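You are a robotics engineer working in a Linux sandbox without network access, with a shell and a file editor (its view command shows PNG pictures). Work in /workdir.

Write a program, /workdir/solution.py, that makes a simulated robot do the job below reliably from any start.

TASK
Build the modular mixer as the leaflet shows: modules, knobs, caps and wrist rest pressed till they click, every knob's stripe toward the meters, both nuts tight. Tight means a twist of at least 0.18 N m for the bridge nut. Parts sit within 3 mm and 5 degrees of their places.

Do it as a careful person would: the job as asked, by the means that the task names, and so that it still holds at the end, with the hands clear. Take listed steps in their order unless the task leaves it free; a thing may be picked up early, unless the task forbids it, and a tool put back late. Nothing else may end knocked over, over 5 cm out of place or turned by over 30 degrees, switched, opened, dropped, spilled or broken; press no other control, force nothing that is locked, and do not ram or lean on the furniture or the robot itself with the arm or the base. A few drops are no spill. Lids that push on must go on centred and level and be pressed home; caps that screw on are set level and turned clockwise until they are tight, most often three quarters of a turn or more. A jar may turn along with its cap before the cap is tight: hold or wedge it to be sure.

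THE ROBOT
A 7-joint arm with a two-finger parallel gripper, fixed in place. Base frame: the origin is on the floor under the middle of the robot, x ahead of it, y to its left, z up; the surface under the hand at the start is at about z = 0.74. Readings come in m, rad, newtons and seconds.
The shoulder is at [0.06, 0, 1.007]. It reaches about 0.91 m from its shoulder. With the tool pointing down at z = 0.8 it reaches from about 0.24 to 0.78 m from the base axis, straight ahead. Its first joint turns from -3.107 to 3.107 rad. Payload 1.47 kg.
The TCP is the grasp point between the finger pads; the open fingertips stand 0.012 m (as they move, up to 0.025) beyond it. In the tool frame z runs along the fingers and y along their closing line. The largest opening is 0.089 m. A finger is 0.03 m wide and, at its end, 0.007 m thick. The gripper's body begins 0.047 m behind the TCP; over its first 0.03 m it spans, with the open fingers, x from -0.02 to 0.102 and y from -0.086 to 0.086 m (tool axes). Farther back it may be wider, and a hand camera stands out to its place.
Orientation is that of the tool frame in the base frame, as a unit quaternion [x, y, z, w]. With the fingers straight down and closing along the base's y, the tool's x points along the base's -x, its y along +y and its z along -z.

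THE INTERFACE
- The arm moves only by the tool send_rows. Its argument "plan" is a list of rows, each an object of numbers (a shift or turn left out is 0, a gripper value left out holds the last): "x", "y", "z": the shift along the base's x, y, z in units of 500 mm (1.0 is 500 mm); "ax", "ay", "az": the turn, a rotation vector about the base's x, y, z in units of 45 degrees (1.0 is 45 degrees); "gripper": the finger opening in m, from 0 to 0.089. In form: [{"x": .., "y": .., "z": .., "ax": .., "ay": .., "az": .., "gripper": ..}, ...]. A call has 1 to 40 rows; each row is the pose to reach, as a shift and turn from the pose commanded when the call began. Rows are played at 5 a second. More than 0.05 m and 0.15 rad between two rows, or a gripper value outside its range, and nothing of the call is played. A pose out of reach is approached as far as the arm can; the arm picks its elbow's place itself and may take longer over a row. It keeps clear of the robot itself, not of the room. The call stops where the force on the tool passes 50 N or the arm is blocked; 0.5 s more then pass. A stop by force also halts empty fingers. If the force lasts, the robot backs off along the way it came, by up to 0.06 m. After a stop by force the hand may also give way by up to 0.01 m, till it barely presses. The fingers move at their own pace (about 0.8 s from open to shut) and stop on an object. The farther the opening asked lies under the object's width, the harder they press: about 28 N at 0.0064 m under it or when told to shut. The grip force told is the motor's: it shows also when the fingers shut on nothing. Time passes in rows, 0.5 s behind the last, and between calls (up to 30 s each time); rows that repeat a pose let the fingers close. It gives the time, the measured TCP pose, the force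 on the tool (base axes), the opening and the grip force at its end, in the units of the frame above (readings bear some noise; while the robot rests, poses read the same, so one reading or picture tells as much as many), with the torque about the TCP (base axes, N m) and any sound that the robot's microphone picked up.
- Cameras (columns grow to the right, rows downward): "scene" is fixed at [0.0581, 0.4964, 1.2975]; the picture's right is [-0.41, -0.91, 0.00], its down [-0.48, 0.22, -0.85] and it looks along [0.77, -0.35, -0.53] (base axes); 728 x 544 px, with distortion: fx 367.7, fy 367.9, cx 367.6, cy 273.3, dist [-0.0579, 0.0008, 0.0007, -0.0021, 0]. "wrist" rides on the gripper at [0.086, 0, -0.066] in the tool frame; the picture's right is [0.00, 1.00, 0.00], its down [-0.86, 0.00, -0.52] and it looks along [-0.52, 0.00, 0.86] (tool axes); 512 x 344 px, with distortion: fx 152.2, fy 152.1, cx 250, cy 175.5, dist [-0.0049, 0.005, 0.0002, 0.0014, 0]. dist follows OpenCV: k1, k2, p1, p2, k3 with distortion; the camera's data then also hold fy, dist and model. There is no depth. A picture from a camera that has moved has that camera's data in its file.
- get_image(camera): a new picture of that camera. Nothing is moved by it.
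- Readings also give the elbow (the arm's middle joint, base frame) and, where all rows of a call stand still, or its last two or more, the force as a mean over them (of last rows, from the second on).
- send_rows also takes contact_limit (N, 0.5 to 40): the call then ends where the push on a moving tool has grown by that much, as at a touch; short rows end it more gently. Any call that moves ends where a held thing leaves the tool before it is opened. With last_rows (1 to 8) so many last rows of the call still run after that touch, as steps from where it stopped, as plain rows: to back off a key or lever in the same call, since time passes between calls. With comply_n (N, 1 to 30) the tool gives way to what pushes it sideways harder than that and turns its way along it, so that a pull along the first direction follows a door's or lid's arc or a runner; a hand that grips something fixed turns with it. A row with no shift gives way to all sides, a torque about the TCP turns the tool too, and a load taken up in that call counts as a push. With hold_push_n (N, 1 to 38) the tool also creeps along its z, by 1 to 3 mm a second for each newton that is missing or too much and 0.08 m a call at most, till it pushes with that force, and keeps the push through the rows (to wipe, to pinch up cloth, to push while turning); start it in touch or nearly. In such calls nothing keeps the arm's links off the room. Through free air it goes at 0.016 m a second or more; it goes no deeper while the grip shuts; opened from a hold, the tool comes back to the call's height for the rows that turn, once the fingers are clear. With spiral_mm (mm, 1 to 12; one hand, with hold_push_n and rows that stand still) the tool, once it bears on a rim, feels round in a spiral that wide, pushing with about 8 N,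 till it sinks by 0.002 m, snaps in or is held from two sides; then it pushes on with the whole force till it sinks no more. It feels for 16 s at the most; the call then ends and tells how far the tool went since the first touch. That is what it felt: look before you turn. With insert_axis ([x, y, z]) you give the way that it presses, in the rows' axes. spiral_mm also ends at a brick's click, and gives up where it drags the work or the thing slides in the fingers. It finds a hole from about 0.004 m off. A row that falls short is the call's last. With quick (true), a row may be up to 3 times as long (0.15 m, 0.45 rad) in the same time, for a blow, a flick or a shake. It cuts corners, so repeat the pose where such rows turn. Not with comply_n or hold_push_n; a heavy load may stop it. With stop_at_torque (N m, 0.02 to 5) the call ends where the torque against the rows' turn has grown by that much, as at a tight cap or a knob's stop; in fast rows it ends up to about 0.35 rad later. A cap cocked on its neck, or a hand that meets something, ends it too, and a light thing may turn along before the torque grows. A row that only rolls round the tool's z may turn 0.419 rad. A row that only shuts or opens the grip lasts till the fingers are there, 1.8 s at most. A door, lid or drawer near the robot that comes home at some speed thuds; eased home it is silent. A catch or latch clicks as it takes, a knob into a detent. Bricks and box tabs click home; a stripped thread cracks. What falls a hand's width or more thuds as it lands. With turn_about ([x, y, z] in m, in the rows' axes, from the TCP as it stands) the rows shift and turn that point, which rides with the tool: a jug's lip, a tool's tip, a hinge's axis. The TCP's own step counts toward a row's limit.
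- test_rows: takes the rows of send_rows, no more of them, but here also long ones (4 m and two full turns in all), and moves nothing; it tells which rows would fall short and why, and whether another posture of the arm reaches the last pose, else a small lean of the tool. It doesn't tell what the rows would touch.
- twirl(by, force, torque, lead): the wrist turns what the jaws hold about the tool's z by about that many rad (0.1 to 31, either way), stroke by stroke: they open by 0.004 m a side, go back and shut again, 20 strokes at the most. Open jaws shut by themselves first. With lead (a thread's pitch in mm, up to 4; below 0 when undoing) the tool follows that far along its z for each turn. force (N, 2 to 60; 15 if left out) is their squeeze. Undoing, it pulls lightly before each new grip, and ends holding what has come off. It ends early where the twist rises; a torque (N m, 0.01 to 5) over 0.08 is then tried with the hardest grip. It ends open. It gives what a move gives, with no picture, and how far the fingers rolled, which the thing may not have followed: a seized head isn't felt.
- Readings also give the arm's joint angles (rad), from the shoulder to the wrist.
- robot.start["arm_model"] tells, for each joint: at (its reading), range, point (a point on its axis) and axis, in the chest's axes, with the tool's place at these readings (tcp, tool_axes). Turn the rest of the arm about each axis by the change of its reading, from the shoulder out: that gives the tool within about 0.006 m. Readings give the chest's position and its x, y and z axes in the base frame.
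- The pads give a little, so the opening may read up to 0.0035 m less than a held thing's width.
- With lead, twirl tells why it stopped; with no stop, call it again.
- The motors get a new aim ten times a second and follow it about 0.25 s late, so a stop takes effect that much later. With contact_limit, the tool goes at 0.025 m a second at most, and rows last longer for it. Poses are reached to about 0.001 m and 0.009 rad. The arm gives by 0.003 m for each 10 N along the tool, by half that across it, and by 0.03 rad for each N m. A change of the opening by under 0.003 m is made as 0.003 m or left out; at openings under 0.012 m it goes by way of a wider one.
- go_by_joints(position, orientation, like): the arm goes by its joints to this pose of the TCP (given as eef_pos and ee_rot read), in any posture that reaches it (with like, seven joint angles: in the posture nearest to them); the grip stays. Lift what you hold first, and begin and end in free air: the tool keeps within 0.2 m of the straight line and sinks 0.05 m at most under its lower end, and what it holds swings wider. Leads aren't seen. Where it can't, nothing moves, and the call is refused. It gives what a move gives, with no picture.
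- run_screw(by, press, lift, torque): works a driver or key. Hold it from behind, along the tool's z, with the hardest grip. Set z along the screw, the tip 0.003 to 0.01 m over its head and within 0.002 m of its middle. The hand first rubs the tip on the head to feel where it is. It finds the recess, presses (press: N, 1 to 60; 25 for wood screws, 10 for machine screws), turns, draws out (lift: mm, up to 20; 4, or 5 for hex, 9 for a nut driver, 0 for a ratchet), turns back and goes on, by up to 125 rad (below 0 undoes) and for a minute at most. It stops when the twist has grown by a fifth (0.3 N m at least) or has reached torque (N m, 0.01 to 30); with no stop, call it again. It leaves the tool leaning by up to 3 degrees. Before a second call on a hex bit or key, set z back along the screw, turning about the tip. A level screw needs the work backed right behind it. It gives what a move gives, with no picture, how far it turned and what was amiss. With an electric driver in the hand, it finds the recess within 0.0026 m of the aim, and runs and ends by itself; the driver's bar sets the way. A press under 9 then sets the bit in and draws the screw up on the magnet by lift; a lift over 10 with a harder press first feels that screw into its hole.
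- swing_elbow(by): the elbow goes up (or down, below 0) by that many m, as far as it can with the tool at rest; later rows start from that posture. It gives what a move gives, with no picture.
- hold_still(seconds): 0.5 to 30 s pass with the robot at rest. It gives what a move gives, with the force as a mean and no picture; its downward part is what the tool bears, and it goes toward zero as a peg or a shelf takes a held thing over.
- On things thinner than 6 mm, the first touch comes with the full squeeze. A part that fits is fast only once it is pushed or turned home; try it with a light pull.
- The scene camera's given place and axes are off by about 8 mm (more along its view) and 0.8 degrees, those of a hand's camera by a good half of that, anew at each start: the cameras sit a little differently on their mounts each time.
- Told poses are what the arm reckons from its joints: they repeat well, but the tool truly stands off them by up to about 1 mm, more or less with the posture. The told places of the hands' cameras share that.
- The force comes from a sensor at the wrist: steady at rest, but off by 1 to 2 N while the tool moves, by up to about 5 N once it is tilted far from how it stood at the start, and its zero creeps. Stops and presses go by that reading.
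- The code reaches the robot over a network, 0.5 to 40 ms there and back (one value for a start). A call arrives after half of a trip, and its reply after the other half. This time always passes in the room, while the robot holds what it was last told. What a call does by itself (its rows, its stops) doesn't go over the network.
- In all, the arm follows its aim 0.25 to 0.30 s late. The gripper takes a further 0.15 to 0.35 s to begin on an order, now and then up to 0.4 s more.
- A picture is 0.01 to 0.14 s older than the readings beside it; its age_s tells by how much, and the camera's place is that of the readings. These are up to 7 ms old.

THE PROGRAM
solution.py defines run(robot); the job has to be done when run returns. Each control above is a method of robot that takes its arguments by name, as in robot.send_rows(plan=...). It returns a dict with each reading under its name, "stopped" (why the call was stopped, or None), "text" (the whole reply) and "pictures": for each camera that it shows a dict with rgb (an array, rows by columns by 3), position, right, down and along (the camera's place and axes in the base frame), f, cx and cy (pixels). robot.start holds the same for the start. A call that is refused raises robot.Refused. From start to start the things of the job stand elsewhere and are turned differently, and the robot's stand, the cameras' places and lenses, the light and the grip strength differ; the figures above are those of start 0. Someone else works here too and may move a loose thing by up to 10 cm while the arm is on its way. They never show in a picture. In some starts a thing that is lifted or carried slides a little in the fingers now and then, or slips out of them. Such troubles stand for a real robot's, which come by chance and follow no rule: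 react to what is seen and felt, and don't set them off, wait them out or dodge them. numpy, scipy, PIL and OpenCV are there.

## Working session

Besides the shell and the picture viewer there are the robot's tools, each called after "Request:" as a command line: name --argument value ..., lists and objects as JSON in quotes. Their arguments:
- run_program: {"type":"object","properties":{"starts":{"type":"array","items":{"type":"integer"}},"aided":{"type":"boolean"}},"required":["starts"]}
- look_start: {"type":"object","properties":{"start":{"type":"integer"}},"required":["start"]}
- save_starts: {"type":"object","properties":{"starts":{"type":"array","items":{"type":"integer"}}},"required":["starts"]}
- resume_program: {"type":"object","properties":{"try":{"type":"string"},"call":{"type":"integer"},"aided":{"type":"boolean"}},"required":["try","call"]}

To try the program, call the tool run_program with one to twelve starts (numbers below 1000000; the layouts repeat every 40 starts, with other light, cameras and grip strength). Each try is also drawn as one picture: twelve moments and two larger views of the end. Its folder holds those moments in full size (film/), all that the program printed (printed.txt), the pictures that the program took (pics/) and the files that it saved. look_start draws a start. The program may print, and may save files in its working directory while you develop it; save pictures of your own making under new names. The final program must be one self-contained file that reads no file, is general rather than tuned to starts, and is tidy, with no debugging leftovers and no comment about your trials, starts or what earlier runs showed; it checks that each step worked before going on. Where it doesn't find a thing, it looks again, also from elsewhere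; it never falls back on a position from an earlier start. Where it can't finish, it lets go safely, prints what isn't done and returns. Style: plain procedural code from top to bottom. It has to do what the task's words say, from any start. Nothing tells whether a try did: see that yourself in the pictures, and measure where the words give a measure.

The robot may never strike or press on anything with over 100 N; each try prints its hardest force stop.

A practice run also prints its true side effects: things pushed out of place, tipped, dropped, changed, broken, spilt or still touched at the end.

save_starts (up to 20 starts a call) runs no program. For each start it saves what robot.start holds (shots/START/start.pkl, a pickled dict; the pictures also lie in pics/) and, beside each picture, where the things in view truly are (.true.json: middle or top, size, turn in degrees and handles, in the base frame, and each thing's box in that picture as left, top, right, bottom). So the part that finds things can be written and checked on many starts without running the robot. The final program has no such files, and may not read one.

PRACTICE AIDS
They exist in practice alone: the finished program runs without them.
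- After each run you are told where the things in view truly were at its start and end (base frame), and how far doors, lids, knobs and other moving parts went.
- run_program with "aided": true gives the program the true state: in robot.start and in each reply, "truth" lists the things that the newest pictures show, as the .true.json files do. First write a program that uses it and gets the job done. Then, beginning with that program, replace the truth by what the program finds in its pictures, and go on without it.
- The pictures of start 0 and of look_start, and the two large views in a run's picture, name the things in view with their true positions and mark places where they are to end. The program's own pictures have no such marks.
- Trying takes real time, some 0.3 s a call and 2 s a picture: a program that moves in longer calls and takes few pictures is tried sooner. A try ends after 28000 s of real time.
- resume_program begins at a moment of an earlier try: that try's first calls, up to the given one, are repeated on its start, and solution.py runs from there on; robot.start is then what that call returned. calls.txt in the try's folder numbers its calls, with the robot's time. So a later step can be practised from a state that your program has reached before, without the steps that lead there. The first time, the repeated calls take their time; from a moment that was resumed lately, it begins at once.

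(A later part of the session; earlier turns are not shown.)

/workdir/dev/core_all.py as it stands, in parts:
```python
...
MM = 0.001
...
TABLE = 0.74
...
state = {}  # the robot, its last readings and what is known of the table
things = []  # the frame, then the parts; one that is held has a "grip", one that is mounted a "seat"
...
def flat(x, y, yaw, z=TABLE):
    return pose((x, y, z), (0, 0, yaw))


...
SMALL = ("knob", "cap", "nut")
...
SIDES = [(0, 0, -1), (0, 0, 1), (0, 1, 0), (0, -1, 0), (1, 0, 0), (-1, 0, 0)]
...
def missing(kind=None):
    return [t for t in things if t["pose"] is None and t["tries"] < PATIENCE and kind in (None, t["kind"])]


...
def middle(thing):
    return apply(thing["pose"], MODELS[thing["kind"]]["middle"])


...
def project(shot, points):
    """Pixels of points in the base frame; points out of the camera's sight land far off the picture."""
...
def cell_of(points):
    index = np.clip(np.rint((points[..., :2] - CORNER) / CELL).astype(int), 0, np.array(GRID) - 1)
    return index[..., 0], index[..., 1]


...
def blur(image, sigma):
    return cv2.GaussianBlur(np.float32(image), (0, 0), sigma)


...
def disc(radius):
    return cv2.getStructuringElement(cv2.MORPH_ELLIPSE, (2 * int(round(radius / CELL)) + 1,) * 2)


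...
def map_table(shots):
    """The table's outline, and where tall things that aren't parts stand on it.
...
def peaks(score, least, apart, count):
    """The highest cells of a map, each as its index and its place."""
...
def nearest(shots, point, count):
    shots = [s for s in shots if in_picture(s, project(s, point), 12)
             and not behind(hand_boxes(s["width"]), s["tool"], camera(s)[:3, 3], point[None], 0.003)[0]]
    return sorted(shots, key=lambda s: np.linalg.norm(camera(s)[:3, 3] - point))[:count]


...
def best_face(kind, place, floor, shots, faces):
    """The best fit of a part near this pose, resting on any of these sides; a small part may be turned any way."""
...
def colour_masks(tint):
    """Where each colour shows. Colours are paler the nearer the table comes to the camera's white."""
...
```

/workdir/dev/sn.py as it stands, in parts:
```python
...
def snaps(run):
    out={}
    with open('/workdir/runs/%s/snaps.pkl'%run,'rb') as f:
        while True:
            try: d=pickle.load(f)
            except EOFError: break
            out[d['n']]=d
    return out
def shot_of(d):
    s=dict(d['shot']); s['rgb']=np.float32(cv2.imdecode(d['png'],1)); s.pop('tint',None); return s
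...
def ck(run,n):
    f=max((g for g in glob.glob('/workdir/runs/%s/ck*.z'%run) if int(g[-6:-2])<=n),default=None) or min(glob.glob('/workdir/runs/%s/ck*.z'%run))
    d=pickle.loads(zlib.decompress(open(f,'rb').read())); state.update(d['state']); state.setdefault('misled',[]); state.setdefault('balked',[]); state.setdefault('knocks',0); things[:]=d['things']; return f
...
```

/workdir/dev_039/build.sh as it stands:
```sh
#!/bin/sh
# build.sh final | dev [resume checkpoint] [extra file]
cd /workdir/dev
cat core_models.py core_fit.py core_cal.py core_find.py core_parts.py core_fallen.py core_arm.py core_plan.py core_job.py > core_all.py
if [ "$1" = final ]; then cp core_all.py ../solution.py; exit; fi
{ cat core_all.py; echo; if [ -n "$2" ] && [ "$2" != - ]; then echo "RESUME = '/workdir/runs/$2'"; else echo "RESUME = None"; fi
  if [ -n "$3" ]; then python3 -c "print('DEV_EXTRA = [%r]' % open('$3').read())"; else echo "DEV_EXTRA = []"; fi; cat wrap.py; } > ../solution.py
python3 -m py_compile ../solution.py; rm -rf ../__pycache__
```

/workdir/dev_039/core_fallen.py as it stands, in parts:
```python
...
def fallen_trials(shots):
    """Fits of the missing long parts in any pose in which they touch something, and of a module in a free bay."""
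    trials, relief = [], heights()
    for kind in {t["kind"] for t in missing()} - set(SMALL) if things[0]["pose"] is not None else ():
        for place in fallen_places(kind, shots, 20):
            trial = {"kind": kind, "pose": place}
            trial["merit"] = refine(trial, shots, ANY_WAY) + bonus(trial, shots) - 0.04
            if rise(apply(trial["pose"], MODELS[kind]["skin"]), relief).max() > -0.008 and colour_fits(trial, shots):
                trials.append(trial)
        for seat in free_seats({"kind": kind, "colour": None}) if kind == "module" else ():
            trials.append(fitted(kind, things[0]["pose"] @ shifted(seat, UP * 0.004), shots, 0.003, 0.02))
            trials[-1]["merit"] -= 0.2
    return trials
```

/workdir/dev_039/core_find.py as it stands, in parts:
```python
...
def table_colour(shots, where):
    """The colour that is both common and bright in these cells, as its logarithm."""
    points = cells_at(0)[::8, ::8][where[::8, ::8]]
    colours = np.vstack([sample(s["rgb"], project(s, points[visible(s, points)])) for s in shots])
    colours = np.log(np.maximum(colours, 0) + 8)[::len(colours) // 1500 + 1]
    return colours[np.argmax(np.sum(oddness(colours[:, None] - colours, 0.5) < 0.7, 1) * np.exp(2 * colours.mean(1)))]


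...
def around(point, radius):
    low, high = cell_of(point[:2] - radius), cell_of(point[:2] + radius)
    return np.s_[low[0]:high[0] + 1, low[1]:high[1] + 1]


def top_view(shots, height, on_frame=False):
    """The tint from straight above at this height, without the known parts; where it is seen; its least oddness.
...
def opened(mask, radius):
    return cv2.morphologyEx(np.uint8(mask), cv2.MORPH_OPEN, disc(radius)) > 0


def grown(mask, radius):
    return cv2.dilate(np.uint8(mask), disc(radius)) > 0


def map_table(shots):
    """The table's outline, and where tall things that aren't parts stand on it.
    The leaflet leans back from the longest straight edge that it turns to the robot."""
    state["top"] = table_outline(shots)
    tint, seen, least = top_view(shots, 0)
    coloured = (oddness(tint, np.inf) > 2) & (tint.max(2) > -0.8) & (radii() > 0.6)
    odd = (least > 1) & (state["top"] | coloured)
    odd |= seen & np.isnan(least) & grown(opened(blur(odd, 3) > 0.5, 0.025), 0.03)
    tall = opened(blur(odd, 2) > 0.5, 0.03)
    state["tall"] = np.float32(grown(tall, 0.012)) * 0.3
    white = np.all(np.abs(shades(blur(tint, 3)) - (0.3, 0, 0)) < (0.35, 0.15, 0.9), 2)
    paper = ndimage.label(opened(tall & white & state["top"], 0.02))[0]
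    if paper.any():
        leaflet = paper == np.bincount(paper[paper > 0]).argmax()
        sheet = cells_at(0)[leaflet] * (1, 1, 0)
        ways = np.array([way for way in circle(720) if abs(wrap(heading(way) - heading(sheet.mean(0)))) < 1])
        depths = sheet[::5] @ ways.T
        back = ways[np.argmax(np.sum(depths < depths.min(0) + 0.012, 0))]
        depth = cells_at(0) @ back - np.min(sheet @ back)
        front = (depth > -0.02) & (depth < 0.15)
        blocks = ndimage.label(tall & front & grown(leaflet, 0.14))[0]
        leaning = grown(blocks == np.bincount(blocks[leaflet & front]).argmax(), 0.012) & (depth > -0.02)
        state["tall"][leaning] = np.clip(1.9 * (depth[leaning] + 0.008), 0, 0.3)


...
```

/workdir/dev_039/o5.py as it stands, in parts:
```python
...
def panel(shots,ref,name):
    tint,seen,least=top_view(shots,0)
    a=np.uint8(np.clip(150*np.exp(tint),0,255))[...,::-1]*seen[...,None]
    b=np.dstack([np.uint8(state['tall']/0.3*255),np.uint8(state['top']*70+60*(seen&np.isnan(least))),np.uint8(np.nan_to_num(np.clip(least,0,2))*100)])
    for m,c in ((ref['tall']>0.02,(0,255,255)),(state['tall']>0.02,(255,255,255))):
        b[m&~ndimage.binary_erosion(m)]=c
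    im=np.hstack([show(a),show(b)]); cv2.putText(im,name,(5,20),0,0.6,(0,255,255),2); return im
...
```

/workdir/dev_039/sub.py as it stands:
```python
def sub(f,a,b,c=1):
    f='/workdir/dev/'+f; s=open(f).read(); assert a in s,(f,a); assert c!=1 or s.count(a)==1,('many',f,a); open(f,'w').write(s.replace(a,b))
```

Request:
run_program --starts '[323,1075,1019,1000,1001,1002,1004,1005,1006]' --aided true

```text
start 323: the program ran to its end; ended at 1638 s after 599 calls; force stops 0; side effects: none; picture: runs/045_start323/film.png
truly, at the start (base frame, m): mixer frame middle [0.507, -0.057, 0.783], turned -167.0 degrees; meter bridge middle [0.57, -0.33, 0.755], turned -88.0 degrees; microphone module middle [0.51, 0.284, 0.768], turned -81.0 degrees; guitar module middle [0.522, 0.141, 0.768], turned -96.0 degrees; line module middle [0.567, 0.416, 0.761], turned 100.0 degrees; master module middle [0.505, 0.21, 0.768], turned -90.0 degrees; push-on knob middle [0.314, -0.152, 0.749], turned -155.0 degrees; push-on knob middle [0.321, -0.495, 0.749], turned 31.0 degrees; push-on knob middle [0.362, -0.262, 0.749], turned 86.0 degrees; push-on knob middle [0.373, -0.408, 0.749], turned 53.0 degrees; push-on knob middle [0.303, 0.049, 0.749], turned 113.0 degrees; push-on knob middle [0.63, -0.301, 0.749], turned 37.0 degrees; push-on knob middle [0.296, -0.427, 0.749], turned 60.0 degrees; push-on knob middle [0.517, -0.439, 0.749], turned 121.0 degrees; fader cap middle [0.538, -0.507, 0.748], turned 113.0 degrees; fader cap middle [0.569, -0.462, 0.748], turned 91.0 degrees
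truly, at the end (base frame, m): mixer frame middle [0.507, -0.057, 0.783], turned -167.0 degrees; meter bridge middle [0.531, -0.157, 0.8], turned -166.0 degrees; microphone module middle [0.57, -0.039, 0.776], turned -167.0 degrees; guitar module middle [0.528, -0.049, 0.776], turned -167.0 degrees; line module middle [0.485, -0.059, 0.776], turned -167.0 degrees; master module middle [0.442, -0.069, 0.776], turned -166.0 degrees; push-on knob middle [0.457, -0.129, 0.795], turned -166.0 degrees; push-on knob middle [0.584, -0.099, 0.795], turned -167.0 degrees; push-on knob middle [0.499, -0.119, 0.795], turned -167.0 degrees; push-on knob middle [0.542, -0.109, 0.795], turned -167.0 degrees; push-on knob middle [0.449, -0.096, 0.795], turned -167.0 degrees; push-on knob middle [0.491, -0.086, 0.795], turned -167.0 degrees; push-on knob middle [0.534, -0.076, 0.795], turned -167.0 degrees; push-on knob middle [0.577, -0.066, 0.795], turned -167.0 degrees; fader cap middle [0.514, 0.007, 0.793], turned -167.0 degrees; fader cap middle [0.472, -0.003, 0.793], turned -167.0 degrees
solution.py:2113: UserWarning: Gimbal lock detected. Setting third angle to zero since it is not possible to uniquely determine all angles.
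  if after: after(r, x, *a, **k)
The mixer is built.
calls 599 lost kno231 res424 nut475 miss

start 1075: the program ran to its end; ended at 2451 s after 577 calls; force stops 0; side effects: none; picture: runs/045_start1075/film.png
truly, at the start (base frame, m): mixer frame middle [0.371, 0.447, 0.783], turned -45.0 degrees; meter bridge middle [0.634, 0.324, 0.755], turned -49.0 degrees; microphone module middle [0.12, 0.665, 0.768], turned -45.0 degrees; guitar module middle [0.218, 0.563, 0.768], turned -43.0 degrees; line module middle [0.035, 0.793, 0.761], turned -82.0 degrees; master module middle [0.161, 0.61, 0.768], turned -44.0 degrees; push-on knob middle [0.437, 0.176, 0.749], turned -174.0 degrees; push-on knob middle [0.607, 0.055, 0.749], turned -129.0 degrees; push-on knob middle [0.678, 0.147, 0.749], turned -74.0 degrees; push-on knob middle [0.556, 0.29, 0.749], turned -177.0 degrees; push-on knob middle [0.462, 0.128, 0.749], turned 14.0 degrees; push-on knob middle [0.464, 0.276, 0.749], turned -80.0 degrees; push-on knob middle [0.518, 0.032, 0.749], turned -53.0 degrees; push-on knob middle [0.434, 0.238, 0.749], turned 136.0 degrees; fader cap middle [0.465, 0.042, 0.748], turned -63.0 degrees; fader cap middle [0.76, 0.246, 0.748], turned 180.0 degrees
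truly, at the end (base frame, m): mixer frame middle [0.371, 0.447, 0.783], turned -45.0 degrees; meter bridge middle [0.634, 0.324, 0.755], turned -49.0 degrees; microphone module middle [0.323, 0.491, 0.776], turned -45.0 degrees; guitar module middle [0.354, 0.46, 0.776], turned -45.0 degrees; line module middle [0.016, 0.679, 0.761], turned -83.0 degrees; master module middle [0.417, 0.398, 0.776], turned -44.0 degrees; push-on knob middle [0.437, 0.176, 0.749], turned -174.0 degrees; push-on knob middle [0.607, 0.055, 0.749], turned -129.0 degrees; push-on knob middle [0.678, 0.147, 0.749], turned -74.0 degrees; push-on knob middle [0.556, 0.29, 0.749], turned -177.0 degrees; push-on knob middle [0.462, 0.128, 0.749], turned 14.0 degrees; push-on knob middle [0.464, 0.276, 0.749], turned -80.0 degrees; push-on knob middle [0.518, 0.032, 0.749], turned -53.0 degrees; push-on knob middle [0.434, 0.238, 0.749], turned 136.0 degrees; fader cap middle [0.465, 0.042, 0.748], turned -63.0 degrees; fader cap middle [0.165, 0.326, 0.748], turned 156.0 degrees
solution.py:2113: UserWarning: Gimbal lock detected. Setting third angle to zero since it is not possible to uniquely determine all angles.
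  if after: after(r, x, *a, **k)
solution.py:2111: UserWarning: Gimbal lock detected. Setting third angle to zero since it is not possible to uniquely determine all angles.
  x = before(*a, **k) if before else None
CAPPED
calls 577 lost cap427 cap456 cap492 cap510 miss

start 1019: the program ran to its end; ended at 576 s after 171 calls; force stops 0; side effects: none; picture: runs/045_start1019/film.png
truly, at the start (base frame, m): mixer frame middle [0.628, -0.005, 0.783], turned 6.0 degrees; meter bridge middle [0.597, -0.263, 0.755], turned -93.0 degrees; microphone module middle [0.622, 0.341, 0.761], turned -89.0 degrees; guitar module middle [0.616, 0.199, 0.761], turned 90.0 degrees; line module middle [0.58, 0.526, 0.761], turned -60.0 degrees; master module middle [0.604, 0.263, 0.768], turned -89.0 degrees; push-on knob middle [0.674, -0.271, 0.749], turned -3.0 degrees; push-on knob middle [0.57, -0.411, 0.749], turned 164.0 degrees; push-on knob middle [0.504, -0.349, 0.749], turned 116.0 degrees; push-on knob middle [0.456, -0.107, 0.749], turned 30.0 degrees; push-on knob middle [0.417, -0.203, 0.749], turned -137.0 degrees; push-on knob middle [0.802, -0.157, 0.749], turned -34.0 degrees; push-on knob middle [0.816, -0.216, 0.749], turned 86.0 degrees; push-on knob middle [0.553, -0.509, 0.749], turned 137.0 degrees; fader cap middle [0.672, -0.38, 0.748], turned 74.0 degrees; fader cap middle [0.459, -0.26, 0.748], turned -23.0 degrees
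truly, at the end (base frame, m): mixer frame middle [0.628, -0.005, 0.783], turned 6.0 degrees; meter bridge middle [0.597, -0.263, 0.755], turned -93.0 degrees; microphone module middle [0.563, -0.015, 0.776], turned 6.0 degrees; guitar module middle [0.607, -0.01, 0.776], turned 6.0 degrees; line module middle [0.58, 0.526, 0.761], turned -60.0 degrees; master module middle [0.694, -0.001, 0.776], turned 6.0 degrees; push-on knob middle [0.674, -0.271, 0.749], turned -3.0 degrees; push-on knob middle [0.57, -0.411, 0.749], turned 164.0 degrees; push-on knob middle [0.504, -0.349, 0.749], turned 116.0 degrees; push-on knob middle [0.456, -0.107, 0.749], turned 30.0 degrees; push-on knob middle [0.417, -0.203, 0.749], turned -137.0 degrees; push-on knob middle [0.802, -0.157, 0.749], turned -34.0 degrees; push-on knob middle [0.816, -0.216, 0.749], turned 86.0 degrees; push-on knob middle [0.553, -0.509, 0.749], turned 137.0 degrees; fader cap middle [0.672, -0.38, 0.748], turned 74.0 degrees; fader cap middle [0.459, -0.26, 0.748], turned -23.0 degrees
Stopped: a module can't be found or mounted
Not in place: module, red knob, red knob, red knob, red knob, blue knob, blue knob, blue knob, blue knob, white cap, white cap, white cap, white cap, bridge, rest, gold nut, gold nut
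calls 171 lost miss

start 1000: the program ran to its end; ended at 1165 s after 338 calls; force stops 0; side effects: none; picture: runs/045_start1000/film.png
truly, at the start (base frame, m): mixer frame middle [0.57, 0.153, 0.783], turned -174.0 degrees; meter bridge middle [0.852, -0.179, 0.755], turned -172.0 degrees; microphone module middle [0.657, 0.479, 0.768], turned -85.0 degrees; guitar module middle [0.663, 0.341, 0.768], turned -96.0 degrees; line module middle [0.601, 0.579, 0.768], turned -95.0 degrees; master module middle [0.655, 0.41, 0.768], turned -90.0 degrees; push-on knob middle [0.816, -0.068, 0.749], turned -1.0 degrees; push-on knob middle [0.596, -0.329, 0.749], turned -43.0 degrees; push-on knob middle [0.754, -0.103, 0.749], turned -80.0 degrees; push-on knob middle [0.607, -0.171, 0.749], turned 56.0 degrees; push-on knob middle [0.651, -0.147, 0.749], turned -114.0 degrees; push-on knob middle [0.539, -0.266, 0.749], turned 93.0 degrees; push-on knob middle [0.626, -0.033, 0.749], turned 113.0 degrees; push-on knob middle [0.541, -0.045, 0.749], turned -104.0 degrees; fader cap middle [0.511, -0.091, 0.748], turned 123.0 degrees; fader cap middle [0.561, -0.22, 0.748], turned -50.0 degrees
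truly, at the end (base frame, m): mixer frame middle [0.57, 0.153, 0.783], turned -174.0 degrees; meter bridge middle [0.852, -0.179, 0.755], turned -172.0 degrees; microphone module middle [0.635, 0.162, 0.776], turned -174.0 degrees; guitar module middle [0.592, 0.158, 0.776], turned -174.0 degrees; line module middle [0.601, 0.579, 0.768], turned -95.0 degrees; master module middle [0.504, 0.149, 0.776], turned -174.0 degrees; push-on knob middle [0.816, -0.068, 0.749], turned -1.0 degrees; push-on knob middle [0.596, -0.329, 0.749], turned -43.0 degrees; push-on knob middle [0.754, -0.103, 0.749], turned -80.0 degrees; push-on knob middle [0.607, -0.171, 0.749], turned 56.0 degrees; push-on knob middle [0.651, -0.147, 0.749], turned -114.0 degrees; push-on knob middle [0.539, -0.266, 0.749], turned 93.0 degrees; push-on knob middle [0.626, -0.033, 0.749], turned 113.0 degrees; push-on knob middle [0.541, -0.045, 0.749], turned -104.0 degrees; fader cap middle [0.511, -0.091, 0.748], turned 123.0 degrees; fader cap middle [0.561, -0.22, 0.748], turned -50.0 degrees
solution.py:2113: UserWarning: Gimbal lock detected. Setting third angle to zero since it is not possible to uniquely determine all angles.
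  if after: after(r, x, *a, **k)
Stopped: a module can't be found or mounted
Not in place: module, red knob, red knob, red knob, red knob, blue knob, blue knob, blue knob, blue knob, white cap, white cap, white cap, white cap, bridge, rest, gold nut, gold nut
calls 338 lost mod59 mod85 mod245 mod269 mod297 miss

start 1001: the program ran to its end; ended at 1141 s after 239 calls; force stops 0; side effects: none; picture: runs/045_start1001/film.png
truly, at the start (base frame, m): mixer frame middle [0.478, 0.05, 0.783], turned -90.0 degrees; meter bridge middle [0.568, -0.239, 0.755], turned -86.0 degrees; microphone module middle [0.505, 0.385, 0.768], turned -90.0 degrees; guitar module middle [0.531, 0.211, 0.768], turned -91.0 degrees; line module middle [0.593, 0.485, 0.761], turned -103.0 degrees; master module middle [0.493, 0.308, 0.768], turned -92.0 degrees; push-on knob middle [0.645, 0.132, 0.749], turned 177.0 degrees; push-on knob middle [0.395, -0.142, 0.749], turned -131.0 degrees; push-on knob middle [0.49, -0.408, 0.749], turned 140.0 degrees; push-on knob middle [0.64, 0.044, 0.749], turned -86.0 degrees; push-on knob middle [0.514, -0.333, 0.749], turned -78.0 degrees; push-on knob middle [0.322, -0.359, 0.749], turned 86.0 degrees; push-on knob middle [0.463, -0.115, 0.749], turned -146.0 degrees; push-on knob middle [0.314, 0.065, 0.749], turned -176.0 degrees; fader cap middle [0.402, -0.255, 0.748], turned 166.0 degrees; fader cap middle [0.309, -0.259, 0.748], turned 143.0 degrees
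truly, at the end (base frame, m): mixer frame middle [0.478, 0.05, 0.783], turned -90.0 degrees; meter bridge middle [0.568, -0.239, 0.755], turned -86.0 degrees; microphone module middle [0.505, 0.385, 0.768], turned -90.0 degrees; guitar module middle [0.475, 0.072, 0.776], turned -90.0 degrees; line module middle [0.593, 0.485, 0.761], turned -103.0 degrees; master module middle [0.475, -0.016, 0.776], turned -90.0 degrees; push-on knob middle [0.645, 0.132, 0.749], turned 177.0 degrees; push-on knob middle [0.395, -0.142, 0.749], turned -131.0 degrees; push-on knob middle [0.64, 0.044, 0.749], turned -86.0 degrees; push-on knob middle [0.514, -0.333, 0.749], turned -78.0 degrees; push-on knob middle [0.322, -0.359, 0.749], turned 86.0 degrees; push-on knob middle [0.463, -0.115, 0.749], turned -146.0 degrees; push-on knob middle [0.314, 0.065, 0.749], turned -176.0 degrees; fader cap middle [0.402, -0.255, 0.748], turned 166.0 degrees; fader cap middle [0.309, -0.259, 0.748], turned 143.0 degrees; fader cap middle [0.646, -0.113, 0.748], turned -125.0 degrees
CAPPED
calls 239 lost miss

start 1002: the program ran to its end; ended at 1370 s after 497 calls; force stops 0; side effects: none; picture: runs/045_start1002/film.png
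truly, at the start (base frame, m): mixer frame middle [0.633, 0.045, 0.783], turned -84.0 degrees; meter bridge middle [0.618, -0.423, 0.755], turned 177.0 degrees; microphone module middle [0.622, 0.37, 0.768], turned -89.0 degrees; guitar module middle [0.753, 0.23, 0.768], turned -99.0 degrees; line module middle [0.677, 0.515, 0.761], turned -54.0 degrees; master module middle [0.655, 0.31, 0.768], turned -90.0 degrees; push-on knob middle [0.565, -0.162, 0.749], turned 3.0 degrees; push-on knob middle [0.65, -0.16, 0.749], turned 154.0 degrees; push-on knob middle [0.431, 0.011, 0.749], turned -54.0 degrees; push-on knob middle [0.456, -0.372, 0.749], turned 52.0 degrees; push-on knob middle [0.705, -0.329, 0.749], turned 55.0 degrees; push-on knob middle [0.542, -0.245, 0.749], turned 142.0 degrees; push-on knob middle [0.604, -0.204, 0.749], turned 85.0 degrees; push-on knob middle [0.703, -0.14, 0.749], turned 29.0 degrees; fader cap middle [0.643, -0.282, 0.748], turned 49.0 degrees; fader cap middle [0.445, -0.284, 0.748], turned 7.0 degrees
truly, at the end (base frame, m): mixer frame middle [0.633, 0.045, 0.783], turned -84.0 degrees; meter bridge middle [0.736, 0.055, 0.8], turned -85.0 degrees; microphone module middle [0.625, 0.111, 0.776], turned -84.0 degrees; guitar module middle [0.629, 0.067, 0.776], turned -84.0 degrees; line module middle [0.633, 0.023, 0.776], turned -84.0 degrees; master module middle [0.637, -0.021, 0.776], turned -85.0 degrees; push-on knob middle [0.69, 0.073, 0.795], turned -84.0 degrees; push-on knob middle [0.686, 0.117, 0.795], turned -86.0 degrees; push-on knob middle [0.699, -0.015, 0.795], turned -84.0 degrees; push-on knob middle [0.695, 0.029, 0.795], turned -84.0 degrees; push-on knob middle [0.665, -0.018, 0.795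], turned -85.0 degrees; push-on knob middle [0.661, 0.026, 0.795], turned -84.0 degrees; push-on knob middle [0.657, 0.07, 0.795], turned -84.0 degrees; push-on knob middle [0.652, 0.114, 0.795], turned -85.0 degrees; fader cap middle [0.571, 0.061, 0.793], turned 96.0 degrees; fader cap middle [0.575, 0.018, 0.793], turned 96.0 degrees
The mixer is built.
calls 497 lost miss

start 1004: the program ran to its end; ended at 1169 s after 290 calls; force stops 0; side effects: none; picture: runs/045_start1004/film.png
truly, at the start (base frame, m): mixer frame middle [0.542, 0.113, 0.783], turned -88.0 degrees; meter bridge middle [0.672, -0.237, 0.755], turned -95.0 degrees; microphone module middle [0.618, 0.432, 0.768], turned -93.0 degrees; guitar module middle [0.567, 0.286, 0.768], turned -85.0 degrees; line module middle [0.503, 0.569, 0.761], turned 70.0 degrees; master module middle [0.577, 0.36, 0.768], turned -94.0 degrees; push-on knob middle [0.55, -0.07, 0.749], turned 46.0 degrees; push-on knob middle [0.616, -0.068, 0.749], turned 48.0 degrees; push-on knob middle [0.603, -0.359, 0.749], turned 77.0 degrees; push-on knob middle [0.529, -0.407, 0.749], turned -96.0 degrees; push-on knob middle [0.382, 0.142, 0.749], turned 20.0 degrees; push-on knob middle [0.559, -0.242, 0.749], turned 117.0 degrees; push-on knob middle [0.429, -0.245, 0.749], turned 69.0 degrees; push-on knob middle [0.374, 0.015, 0.749], turned -180.0 degrees; fader cap middle [0.559, -0.16, 0.748], turned 57.0 degrees; fader cap middle [0.498, -0.153, 0.748], turned -152.0 degrees
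truly, at the end (base frame, m): mixer frame middle [0.542, 0.112, 0.783], turned -88.0 degrees; meter bridge middle [0.672, -0.237, 0.755], turned -95.0 degrees; microphone module middle [0.537, 0.178, 0.776], turned -87.0 degrees; guitar module middle [0.539, 0.134, 0.776], turned -88.0 degrees; line module middle [0.503, 0.569, 0.761], turned 70.0 degrees; master module middle [0.543, 0.046, 0.776], turned -87.0 degrees; push-on knob middle [0.55, -0.07, 0.749], turned 46.0 degrees; push-on knob middle [0.616, -0.068, 0.749], turned 48.0 degrees; push-on knob middle [0.603, -0.359, 0.749], turned 77.0 degrees; push-on knob middle [0.529, -0.407, 0.749], turned -96.0 degrees; push-on knob middle [0.382, 0.142, 0.749], turned 20.0 degrees; push-on knob middle [0.559, -0.242, 0.749], turned 117.0 degrees; push-on knob middle [0.429, -0.245, 0.749], turned 69.0 degrees; push-on knob middle [0.374, 0.015, 0.749], turned -180.0 degrees; fader cap middle [0.559, -0.16, 0.748], turned 57.0 degrees; fader cap middle [0.498, -0.153, 0.748], turned -152.0 degrees
Stopped: a module can't be found or mounted
Not in place: module, red knob, red knob, red knob, red knob, blue knob, blue knob, blue knob, blue knob, white cap, white cap, white cap, white cap, bridge, rest, gold nut, gold nut
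calls 290 lost mod89 mod121 miss

start 1005: the program ran to its end; ended at 1286 s after 472 calls; force stops 0; side effects: none; picture: runs/045_start1005/film.png
truly, at the start (base frame, m): mixer frame middle [0.478, 0.0, 0.783], turned -90.0 degrees; meter bridge middle [0.43, -0.346, 0.755], turned -87.0 degrees; microphone module middle [0.595, 0.339, 0.761], turned 92.0 degrees; guitar module middle [0.54, 0.179, 0.768], turned -100.0 degrees; line module middle [0.585, 0.446, 0.761], turned 98.0 degrees; master module middle [0.505, 0.26, 0.768], turned -90.0 degrees; push-on knob middle [0.493, -0.439, 0.749], turned -117.0 degrees; push-on knob middle [0.357, -0.185, 0.749], turned 108.0 degrees; push-on knob middle [0.369, -0.373, 0.749], turned -161.0 degrees; push-on knob middle [0.577, -0.481, 0.749], turned 70.0 degrees; push-on knob middle [0.302, -0.316, 0.749], turned -25.0 degrees; push-on knob middle [0.557, -0.175, 0.749], turned 12.0 degrees; push-on knob middle [0.314, -0.057, 0.749], turned -123.0 degrees; push-on knob middle [0.491, -0.281, 0.749], turned 160.0 degrees; fader cap middle [0.409, -0.56, 0.748], turned 151.0 degrees; fader cap middle [0.323, -0.25, 0.748], turned -12.0 degrees
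truly, at the end (base frame, m): mixer frame middle [0.478, 0.0, 0.783], turned -90.0 degrees; meter bridge middle [0.581, 0.0, 0.8], turned -90.0 degrees; microphone module middle [0.475, 0.066, 0.776], turned -90.0 degrees; guitar module middle [0.475, 0.022, 0.776], turned -90.0 degrees; line module middle [0.475, -0.022, 0.776], turned -90.0 degrees; master module middle [0.475, -0.066, 0.776], turned -90.0 degrees; push-on knob middle [0.537, -0.066, 0.795], turned -91.0 degrees; push-on knob middle [0.537, 0.066, 0.795], turned -89.0 degrees; push-on knob middle [0.537, 0.022, 0.795], turned -90.0 degrees; push-on knob middle [0.537, -0.022, 0.795], turned -90.0 degrees; push-on knob middle [0.503, -0.066, 0.795], turned -91.0 degrees; push-on knob middle [0.503, 0.022, 0.795], turned -90.0 degrees; push-on knob middle [0.503, 0.066, 0.795], turned -90.0 degrees; push-on knob middle [0.503, -0.022, 0.795], turned -90.0 degrees; fader cap middle [0.417, 0.022, 0.793], turned -90.0 degrees; fader cap middle [0.417, 0.066, 0.793], turned 90.0 degrees
The mixer is built.
calls 472 lost miss

start 1006: the program ran to its end; ended at 1089 s after 212 calls; force stops 0; side effects: none; picture: runs/045_start1006/film.png
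truly, at the start (base frame, m): mixer frame middle [0.478, 0.0, 0.783], turned -90.0 degrees; meter bridge middle [0.653, -0.315, 0.755], turned -177.0 degrees; microphone module middle [0.565, 0.341, 0.768], turned -95.0 degrees; guitar module middle [0.472, 0.183, 0.761], turned -98.0 degrees; line module middle [0.511, 0.452, 0.761], turned -101.0 degrees; master module middle [0.505, 0.26, 0.768], turned -90.0 degrees; push-on knob middle [0.479, -0.229, 0.749], turned 91.0 degrees; push-on knob middle [0.451, -0.356, 0.749], turned -68.0 degrees; push-on knob middle [0.67, -0.097, 0.749], turned -10.0 degrees; push-on knob middle [0.641, -0.035, 0.749], turned -89.0 degrees; push-on knob middle [0.359, -0.486, 0.749], turned -151.0 degrees; push-on knob middle [0.29, -0.245, 0.749], turned 137.0 degrees; push-on knob middle [0.429, -0.542, 0.749], turned 90.0 degrees; push-on knob middle [0.42, -0.221, 0.749], turned -121.0 degrees; fader cap middle [0.625, -0.23, 0.748], turned -44.0 degrees; fader cap middle [0.334, -0.189, 0.748], turned -47.0 degrees
truly, at the end (base frame, m): mixer frame middle [0.478, 0.0, 0.783], turned -90.0 degrees; meter bridge middle [0.653, -0.315, 0.755], turned -177.0 degrees; microphone module middle [0.565, 0.341, 0.768], turned -95.0 degrees; guitar module middle [0.472, 0.183, 0.761], turned -98.0 degrees; line module middle [0.511, 0.452, 0.761], turned -101.0 degrees; master module middle [0.505, 0.26, 0.768], turned -90.0 degrees; push-on knob middle [0.479, -0.229, 0.749], turned 91.0 degrees; push-on knob middle [0.451, -0.356, 0.749], turned -68.0 degrees; push-on knob middle [0.67, -0.097, 0.749], turned -10.0 degrees; push-on knob middle [0.641, -0.035, 0.749], turned -89.0 degrees; push-on knob middle [0.359,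 -0.486, 0.749], turned -151.0 degrees; push-on knob middle [0.29, -0.245, 0.749], turned 137.0 degrees; push-on knob middle [0.429, -0.542, 0.749], turned 90.0 degrees; push-on knob middle [0.42, -0.221, 0.749], turned -121.0 degrees; fader cap middle [0.625, -0.23, 0.748], turned -44.0 degrees; fader cap middle [0.334, -0.189, 0.748], turned -47.0 degrees
solution.py:2113: UserWarning: Gimbal lock detected. Setting third angle to zero since it is not possible to uniquely determine all angles.
  if after: after(r, x, *a, **k)
CAPPED
calls 212 lost miss
```

```bash
cd /workdir; for n in 1075 1019 1000 1001 1004 1006; do echo "== $n"; grep -h "^GAIN\|^FOUND\|^confirm.*mod\|^inspect mod\|^PLAN\|^LOSE\|^CLEAR\|^ADV" runs/045_start$n/log.txt | sed 's/mount (.*) missing/missing/; s/\.None//g' | cut -c1-125 | uniq | awk 'NR<=5 || /module4|none|FOUND/' | head -13; done
```

```text
== 1075
GAIN 1.00 -> 255
FOUND 97s missing ['cap13.white', 'cap14.white', 'cap15.white', 'cap16.white']
FOUND 47s missing ['cap14.white', 'cap15.white', 'cap16.white']
FOUND 75s missing ['cap14.white', 'cap15.white', 'cap16.white']
FOUND 48s missing ['cap14.white', 'cap15.white', 'cap16.white']
FOUND 76s missing ['cap14.white', 'cap15.white', 'cap16.white']
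FOUND 48s missing ['cap14.white', 'cap15.white', 'cap16.white']
FOUND 94s missing ['cap14.white', 'cap15.white', 'cap16.white']
FOUND 64s missing ['cap14.white', 'cap15.white', 'cap16.white']
FOUND 87s missing ['cap14.white', 'cap15.white', 'cap16.white']
FOUND 50s missing ['cap14.white', 'cap15.white', 'cap16.white']
FOUND 80s missing ['cap14.white', 'cap15.white', 'cap16.white']
ADVANCE module4 tries 0 call 410
== 1019
GAIN 1.00 -> 224
FOUND 231s missing []
ADVANCE module1 tries 0 call 45
confirm @47 module1 True 0.86 (604.9 262.8 739.8|-89.1 -0.0 0.0) moved 0.0 ERR[0.9 -0.2 0.1|-0.1] tilt 0 mast
inspect module1.master (604.9 262.8 739.8|-89.1 -0.0 0.0) ERR[0.9 -0.2 0.1|-0.1] tilt 0 mast
ADVANCE module4 tries 0 call 130
confirm @132 module4 True 0.59 (567.7 486.7 759.9|120.2 87.5 0.0) moved 0.0 
inspect module4 (567.7 486.7 759.9|120.2 87.5 0.0) 
PLAN none module4
ADVANCE module4 tries 1 call 132
confirm @134 module4 True 0.61 (567.8 486.5 759.9|120.1 87.5 0.0) moved 0.0 
inspect module4 (567.8 486.5 759.9|120.1 87.5 0.0) 
PLAN none module4
== 1000
GAIN 1.81 -> 237
FOUND 292s missing ['module4']
FOUND 12s missing []
ADVANCE module4 tries 0 call 51
confirm @57 module4 True 0.53 (620.5 160.9 796.0|8.5 -72.3 177.2) moved 0.1 
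inspect module4 (620.5 160.9 796.0|8.5 -72.3 177.2) 
PLAN module4 cost 1.66 w37 tilt 1 spin 1.3 land (541.9 -428.3 761.4|-94.2 -90.0 0.0) side [-1.  0.  0.] 1.6s
LOSE module4 (626.8 164.2 796.0|8.1 -72.3 177.2) call 59 by ['advance', 'pick', 'confirm']
confirm @59 module4 False 0.56 None  
FOUND 9s missing []
confirm @71 module4 True 0.53 (523.0 137.2 806.6|5.9 51.5 -179.0) moved 1.4 
inspect module4 (523.0 137.2 806.6|5.9 51.5 -179.0) 
ADVANCE module4 tries 2 call 71
== 1001
GAIN 2.61 -> 261
FOUND 750s missing ['module4', 'cap15.white', 'cap16.white']
FOUND 121s missing ['cap16.white']
FOUND 98s missing ['cap16.white']
FOUND 2s missing []
ADVANCE module4 tries 0 call 159
confirm @165 module4 True 0.73 (480.5 2.7 770.0|89.7 66.5 179.5) moved 0.3 
inspect module4 (480.5 2.7 770.0|89.7 66.5 179.5) 
PLAN none module4
ADVANCE module4 tries 1 call 165
confirm @171 module4 True 0.77 (479.7 2.9 769.3|89.7 67.7 179.4) moved 0.2 
inspect module4 (479.7 2.9 769.3|89.7 67.7 179.4) 
PLAN none module4
== 1004
GAIN 2.28 -> 269
FOUND 731s missing ['module4', 'cap16.white']
FOUND 11s missing []
ADVANCE module4 tries 0 call 76
confirm @82 module4 True 0.60 (524.8 61.4 791.7|-87.8 -37.9 -177.0) moved 0.8 
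inspect module4 (524.8 61.4 791.7|-87.8 -37.9 -177.0) 
PLAN module4 cost 2.35 w40 tilt 28 spin -0.3 land (424.0 512.0 796.5|-146.8 -0.0 180.0) side [0. 0. 1.] 2.0s
confirm @84 module4 True 0.54 (524.2 60.6 791.7|-86.7 -37.9 -177.0) moved 0.8 
LOSE module4 (524.3 59.3 792.4|-86.2 -27.8 -177.2) call 89 by ['build', 'advance', 'pick', 'still_held']
FOUND 31s missing ['module4']
FOUND 10s missing []
confirm @113 module4 True 0.65 (524.9 172.0 782.6|92.5 -21.7 -180.0) moved 0.1 
inspect module4 (524.9 172.0 782.6|92.5 -21.7 -180.0) 
== 1006
GAIN 2.21 -> 261
FOUND 663s missing ['cap16.white', 'rest18']
FOUND 80s missing ['cap16.white', 'rest18']
FOUND 227s missing ['cap16.white', 'rest18']
```

```bash
cd /workdir; export OMP_NUM_THREADS=1; cat > dev/o10.py <<'EOF'
exec(open('/workdir/dev/o5.py').read())
ims=[]
for run in sys.argv[1:]:
    S=snaps(run); f=ck(run,0); n0=int(f[-6:-2]); shots=[shot_of(S[n]) for n in sorted(S) if n<=n0][:18]
    print(run,n0,(np.exp(state['table'])-8).round(),[(t['kind'],(middle(t)[:2]*1e3).round().tolist()) for t in things[1:5] if t['pose'] is not None])
    ims.append(panel(shots,dict(tall=state['tall']),run))
cv2.imwrite('/workdir/v/t.png',cv2.resize(np.vstack(ims),None,fx=0.62,fy=0.62,interpolation=cv2.INTER_AREA))
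EOF
python3 dev/o10.py 045_start1075 045_start1019 045_start1000 045_start1001 045_start1004 045_start1006
```

```text
045_start1075 46 [272. 271. 271.] [('module', [160.0, 612.0]), ('module', [217.0, 564.0]), ('module', [119.0, 665.0]), ('module', [32.0, 792.0])]
045_start1019 45 [252. 265. 262.] [('module', [605.0, 263.0]), ('module', [617.0, 199.0]), ('module', [622.0, 341.0]), ('module', [555.0, 508.0])]
045_start1000 45 [237. 255. 255.] [('module', [663.0, 341.0]), ('module', [655.0, 409.0]), ('module', [657.0, 478.0])]
045_start1001 72 [261. 262. 262.] [('module', [493.0, 308.0]), ('module', [531.0, 211.0]), ('module', [592.0, 483.0])]
045_start1004 70 [245. 265. 262.] [('module', [578.0, 359.0]), ('module', [568.0, 286.0]), ('module', [620.0, 431.0])]
045_start1006 101 [239. 255. 255.] [('module', [504.0, 259.0]), ('module', [564.0, 340.0]), ('module', [472.0, 185.0]), ('module', [251.0, 64.0])]
```

View /workdir/v/t.png

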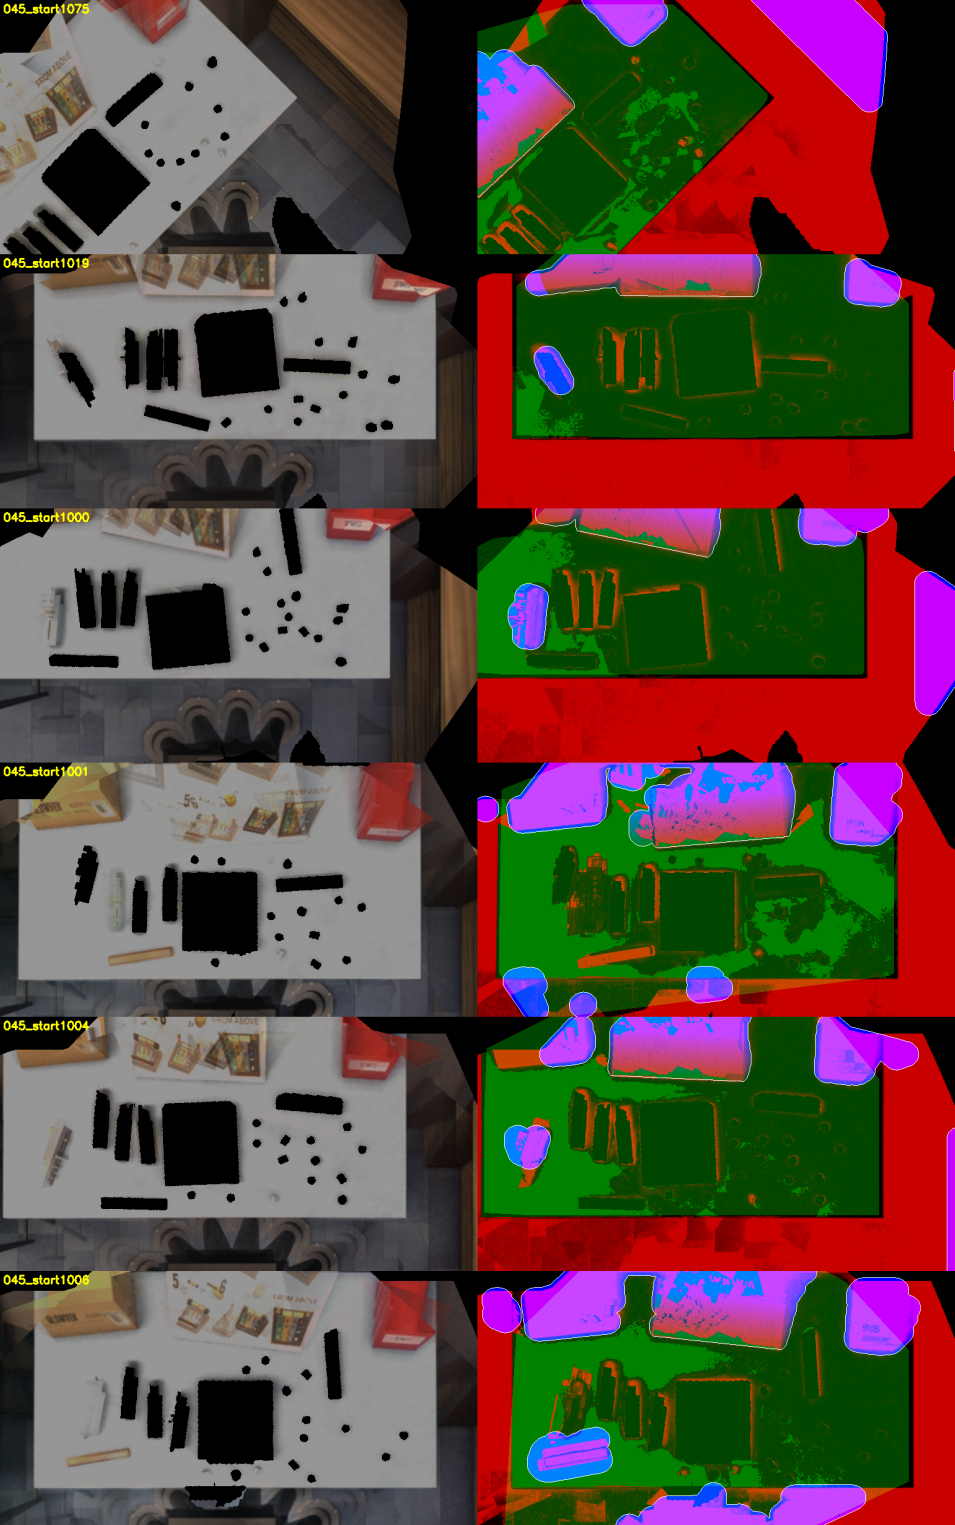

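```bash
cd /workdir/dev; export OMP_NUM_THREADS=1; python3 - <<'EOF'
exec(open('/workdir/dev/sub.py').read())
sub('core_find.py','''    colours = np.log(np.maximum(colours, 0) + 8)''','''    colours = np.log(np.clip(colours, 0, 255) + 8)''')
sub('core_find.py','''    state["tall"] = np.float32(grown(tall, 0.012)) * 0.3
''','''    # A slim patch with the table all round it is only a part that isn't known yet.
    tall = ndimage.binary_propagation(tall & (grown(~(state["top"] & seen), 0.02) | opened(tall, 0.06)), mask=tall)
    state["tall"] = np.float32(grown(tall, 0.012)) * 0.3
''')
sub('core_fallen.py','''    for kind in {t["kind"] for t in missing()} - set(SMALL) if things[0]["pose"] is not None else ():
''','''    lost = {t["kind"] for t in missing() if "last seen" in t}
    for kind in lost - set(SMALL) if things[0]["pose"] is not None else ():
''')
EOF
sh build.sh dev; cd ..; cat > dev/o11.py <<'EOF'
exec(open('/workdir/dev/o5.py').read())
rows=[]
for run,ns,P in (('045_start1075',34,[(465,42),(760,246),(165,326),(445,90)]),):
    S=snaps(run); ck(run,0); state['table']=np.minimum(state['table'],np.log(263))
    for t in things:
        if t['kind']=='cap': t['pose']=None
    allshots=[shot_of(S[n]) for n in sorted(S) if n<=110]
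    shots=[s for s in allshots if s['n']<=ns]
    tint=top_view(shots,0.013)[0]; tint2=top_view(allshots,0.013)[0]
    for p in P:
        p=np.array(p)*MM; row=[]
        for T in (tint,tint2): row.append(cv2.resize(np.uint8(np.clip(150*np.exp(4*T[around(p,0.05)]),0,255))[::-1,::-1,::-1],(200,200),interpolation=cv2.INTER_NEAREST))
        for s in nearest(shots,np.r_[p,TABLE+0.01],2)+nearest(allshots,np.r_[p,TABLE+0.01],2):
            u=project(s,np.r_[p,TABLE+0.01]); row.append(cv2.resize(cv2.getRectSubPix(np.uint8(s['rgb'][...,::-1]),(50,50),tuple(map(float,u))),(200,200),interpolation=cv2.INTER_CUBIC))
        rows.append(np.hstack(row+[row[0]*0]*(6-len(row))))
        print(p,[round(float(best_face('cap',flat(*p,0),TABLE,x,SIDES[:1])['merit']),2) for x in (shots,allshots)])
cv2.imwrite('/workdir/v/t.png',np.vstack(rows))
EOF
python3 dev/o11.py; grep -h "^cap1\|^     cap\|^ *cap1[3-6]" runs/045_start1075/log.txt | head -3
```

```text
[0.465 0.042] [0.51, 0.96]
[0.76  0.246] [0.68, 0.97]
[0.165 0.326] [0.47, 0.7]
[0.445 0.09 ] [-0.04, -0.03]
     cap13.white (35.4 596.4 740.0|-96.2 0.0 0.0) 
     cap13.white (435.6 636.3 752.0|136.8 0.0 -90.0) 
     cap13.white (438.4 629.3 748.0|144.9 90.0 0.0) 
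```

View /workdir/v/t.png

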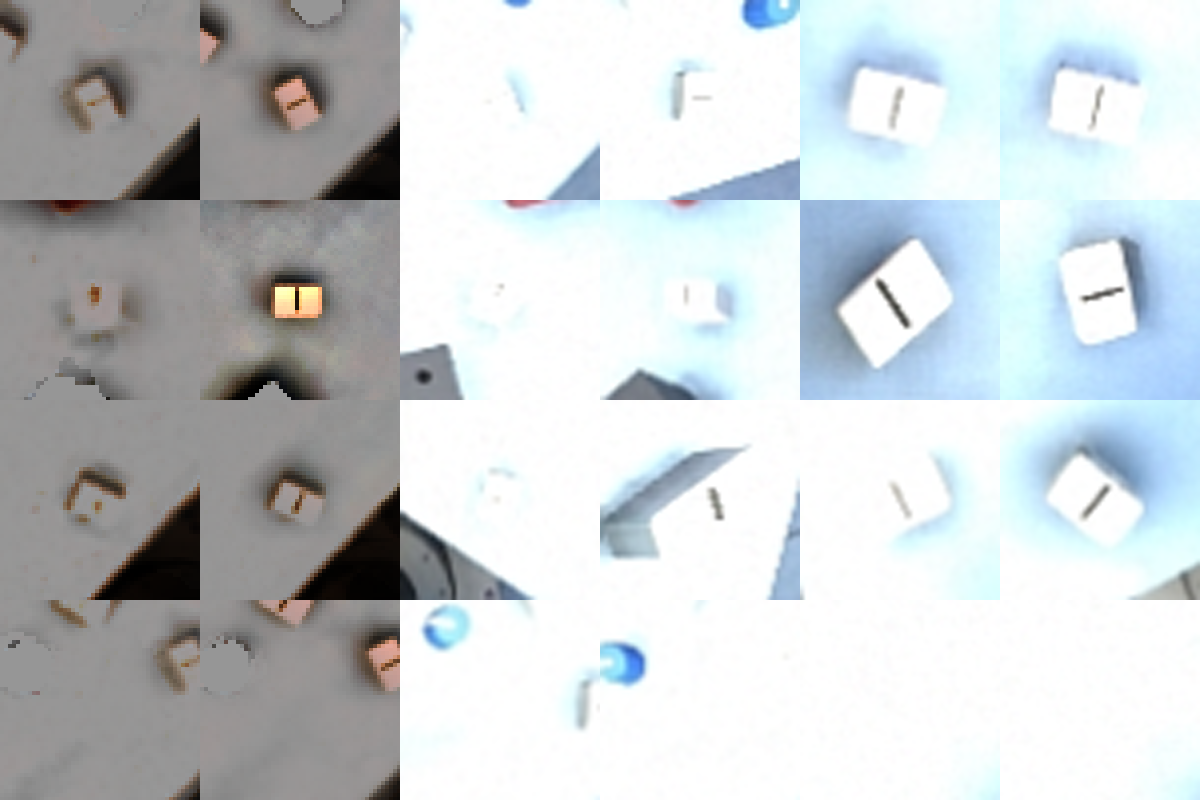

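```bash
cd /workdir; export OMP_NUM_THREADS=1; cat > dev/o12.py <<'EOF'
exec(open('/workdir/dev/o5.py').read())
CASES=(('045_start1075',34,[(465,42),(760,246),(165,326),(450,118)]),('038_start323',34,[(569,-462),(538,-507),(644,-241),(465,-292)]),
 ('045_start1001',34,[(402,-255),(309,-259),(646,-113)]),('045_start1004',32,[(559,-160),(498,-153)]),('045_start1006',34,[(625,-230),(334,-189),(317,-69),(309,96)]),('045_start1019',32,[(672,-380),(459,-260)]))
inside, outside = np.float32(disc(0.008)), np.float32(disc(0.026) - np.pad(disc(0.018), 4))
def score(mask): return blur(cv2.filter2D(mask, -1, inside / inside.sum()) - 1.5 * cv2.filter2D(mask, -1, outside / outside.sum()),1.5)
for run,ns,P in CASES:
    S=snaps(run); ck(run,0); state['table']=np.minimum(state['table'],np.log(263))
    for t in things:
        if t['kind']=='cap': t['pose']=None
    shots=[shot_of(S[n]) for n in sorted(S) if n<=ns]; map_table(shots)
    tint,seen,_=top_view(shots,0.013); allowed=state['top']&(state['tall']<0.025); b=tint.mean(2)
    clear=~grown(~seen,0.004)
    bb=blur(b*seen,1.5)/np.maximum(blur(seen,1.5),1e-3)
    det=blur(np.abs(b-bb)*clear,2)
    print(run,(np.exp(state['table'])-8).round(),'detail at caps',[round(float(det[cell_of(np.array(p)*MM)]),4) for p in P],'median',np.percentile(det[allowed&seen],[50,90]).round(4))
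    for name,mask in [('colour',np.float32(colour_masks(tint)['white']&seen))]+[('d%g'%k,np.float32(det/(det+k))) for k in (0.002,0.005)]+[('both',np.float32(np.maximum(det/(det+0.003),colour_masks(tint)['white']&seen)))]:
        C=[p for _,p in peaks(score(mask)*allowed,0.1,0.017,30)]
        print('    ',name,len(C),[min([(round(1e3*np.linalg.norm(c-np.array(p)*MM)),i) for i,c in enumerate(C)],default=None) for p in P])
EOF
python3 dev/o12.py
```

```text
045_start1075 [255. 255. 255.] detail at caps [0.0274, 0.0307, 0.0276, 0.0009] median [0.0017 0.0201]
     colour 30 [(10, 10), (15, 20), (194, 18), (68, 10)]
     d0.002 30 [(245, 8), (105, 29), (141, 20), (169, 8)]
     d0.005 30 [(245, 14), (293, 25), (143, 27), (169, 14)]
     both 30 [(245, 8), (294, 29), (141, 19), (169, 8)]
038_start323 [246. 255. 255.] detail at caps [0.0223, 0.0105, 0.0134, 0.0219] median [0.0012 0.0116]
     colour 27 [(4, 3), (2, 1), (2, 0), (2, 2)]
     d0.002 30 [(79, 23), (119, 23), (103, 14), (123, 23)]
     d0.005 30 [(76, 29), (130, 29), (77, 13), (107, 20)]
     both 30 [(161, 9), (214, 28), (75, 28), (135, 28)]
045_start1001 [255. 255. 255.] detail at caps [0.0129, 0.0133, 0.0059] median [0.0012 0.0246]
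     colour 30 [(5, 20), (3, 0), (7, 24)]
     d0.002 30 [(152, 29), (215, 17), (63, 20)]
     d0.005 30 [(90, 24), (183, 24), (60, 17)]
     both 30 [(90, 26), (183, 26), (63, 19)]
045_start1004 [245. 255. 255.] detail at caps [0.0289, 0.0167] median [0.0029 0.0152]
     colour 30 [(2, 1), (7, 26)]
     d0.002 30 [(186, 21), (143, 21)]
     d0.005 30 [(103, 29), (142, 10)]
     both 30 [(186, 12), (143, 12)]
045_start1006 [239. 255. 255.] detail at caps [0.0065, 0.0173, 0.009, 0.0174] median [0.0041 0.0214]
     colour 30 [(1, 0), (111, 25), (58, 25), (200, 25)]
     d0.002 30 [(113, 28), (106, 5), (17, 26), (14, 6)]
     d0.005 30 [(140, 12), (106, 14), (15, 18), (11, 1)]
     both 30 [(140, 11), (106, 6), (15, 26), (11, 2)]
045_start1019 [252. 255. 255.] detail at caps [0.032, 0.026] median [0.0025 0.0099]
     colour 30 [(6, 1), (6, 4)]
     d0.002 30 [(162, 29), (111, 29)]
     d0.005 30 [(162, 29), (111, 29)]
     both 30 [(81, 15), (125, 10)]
```

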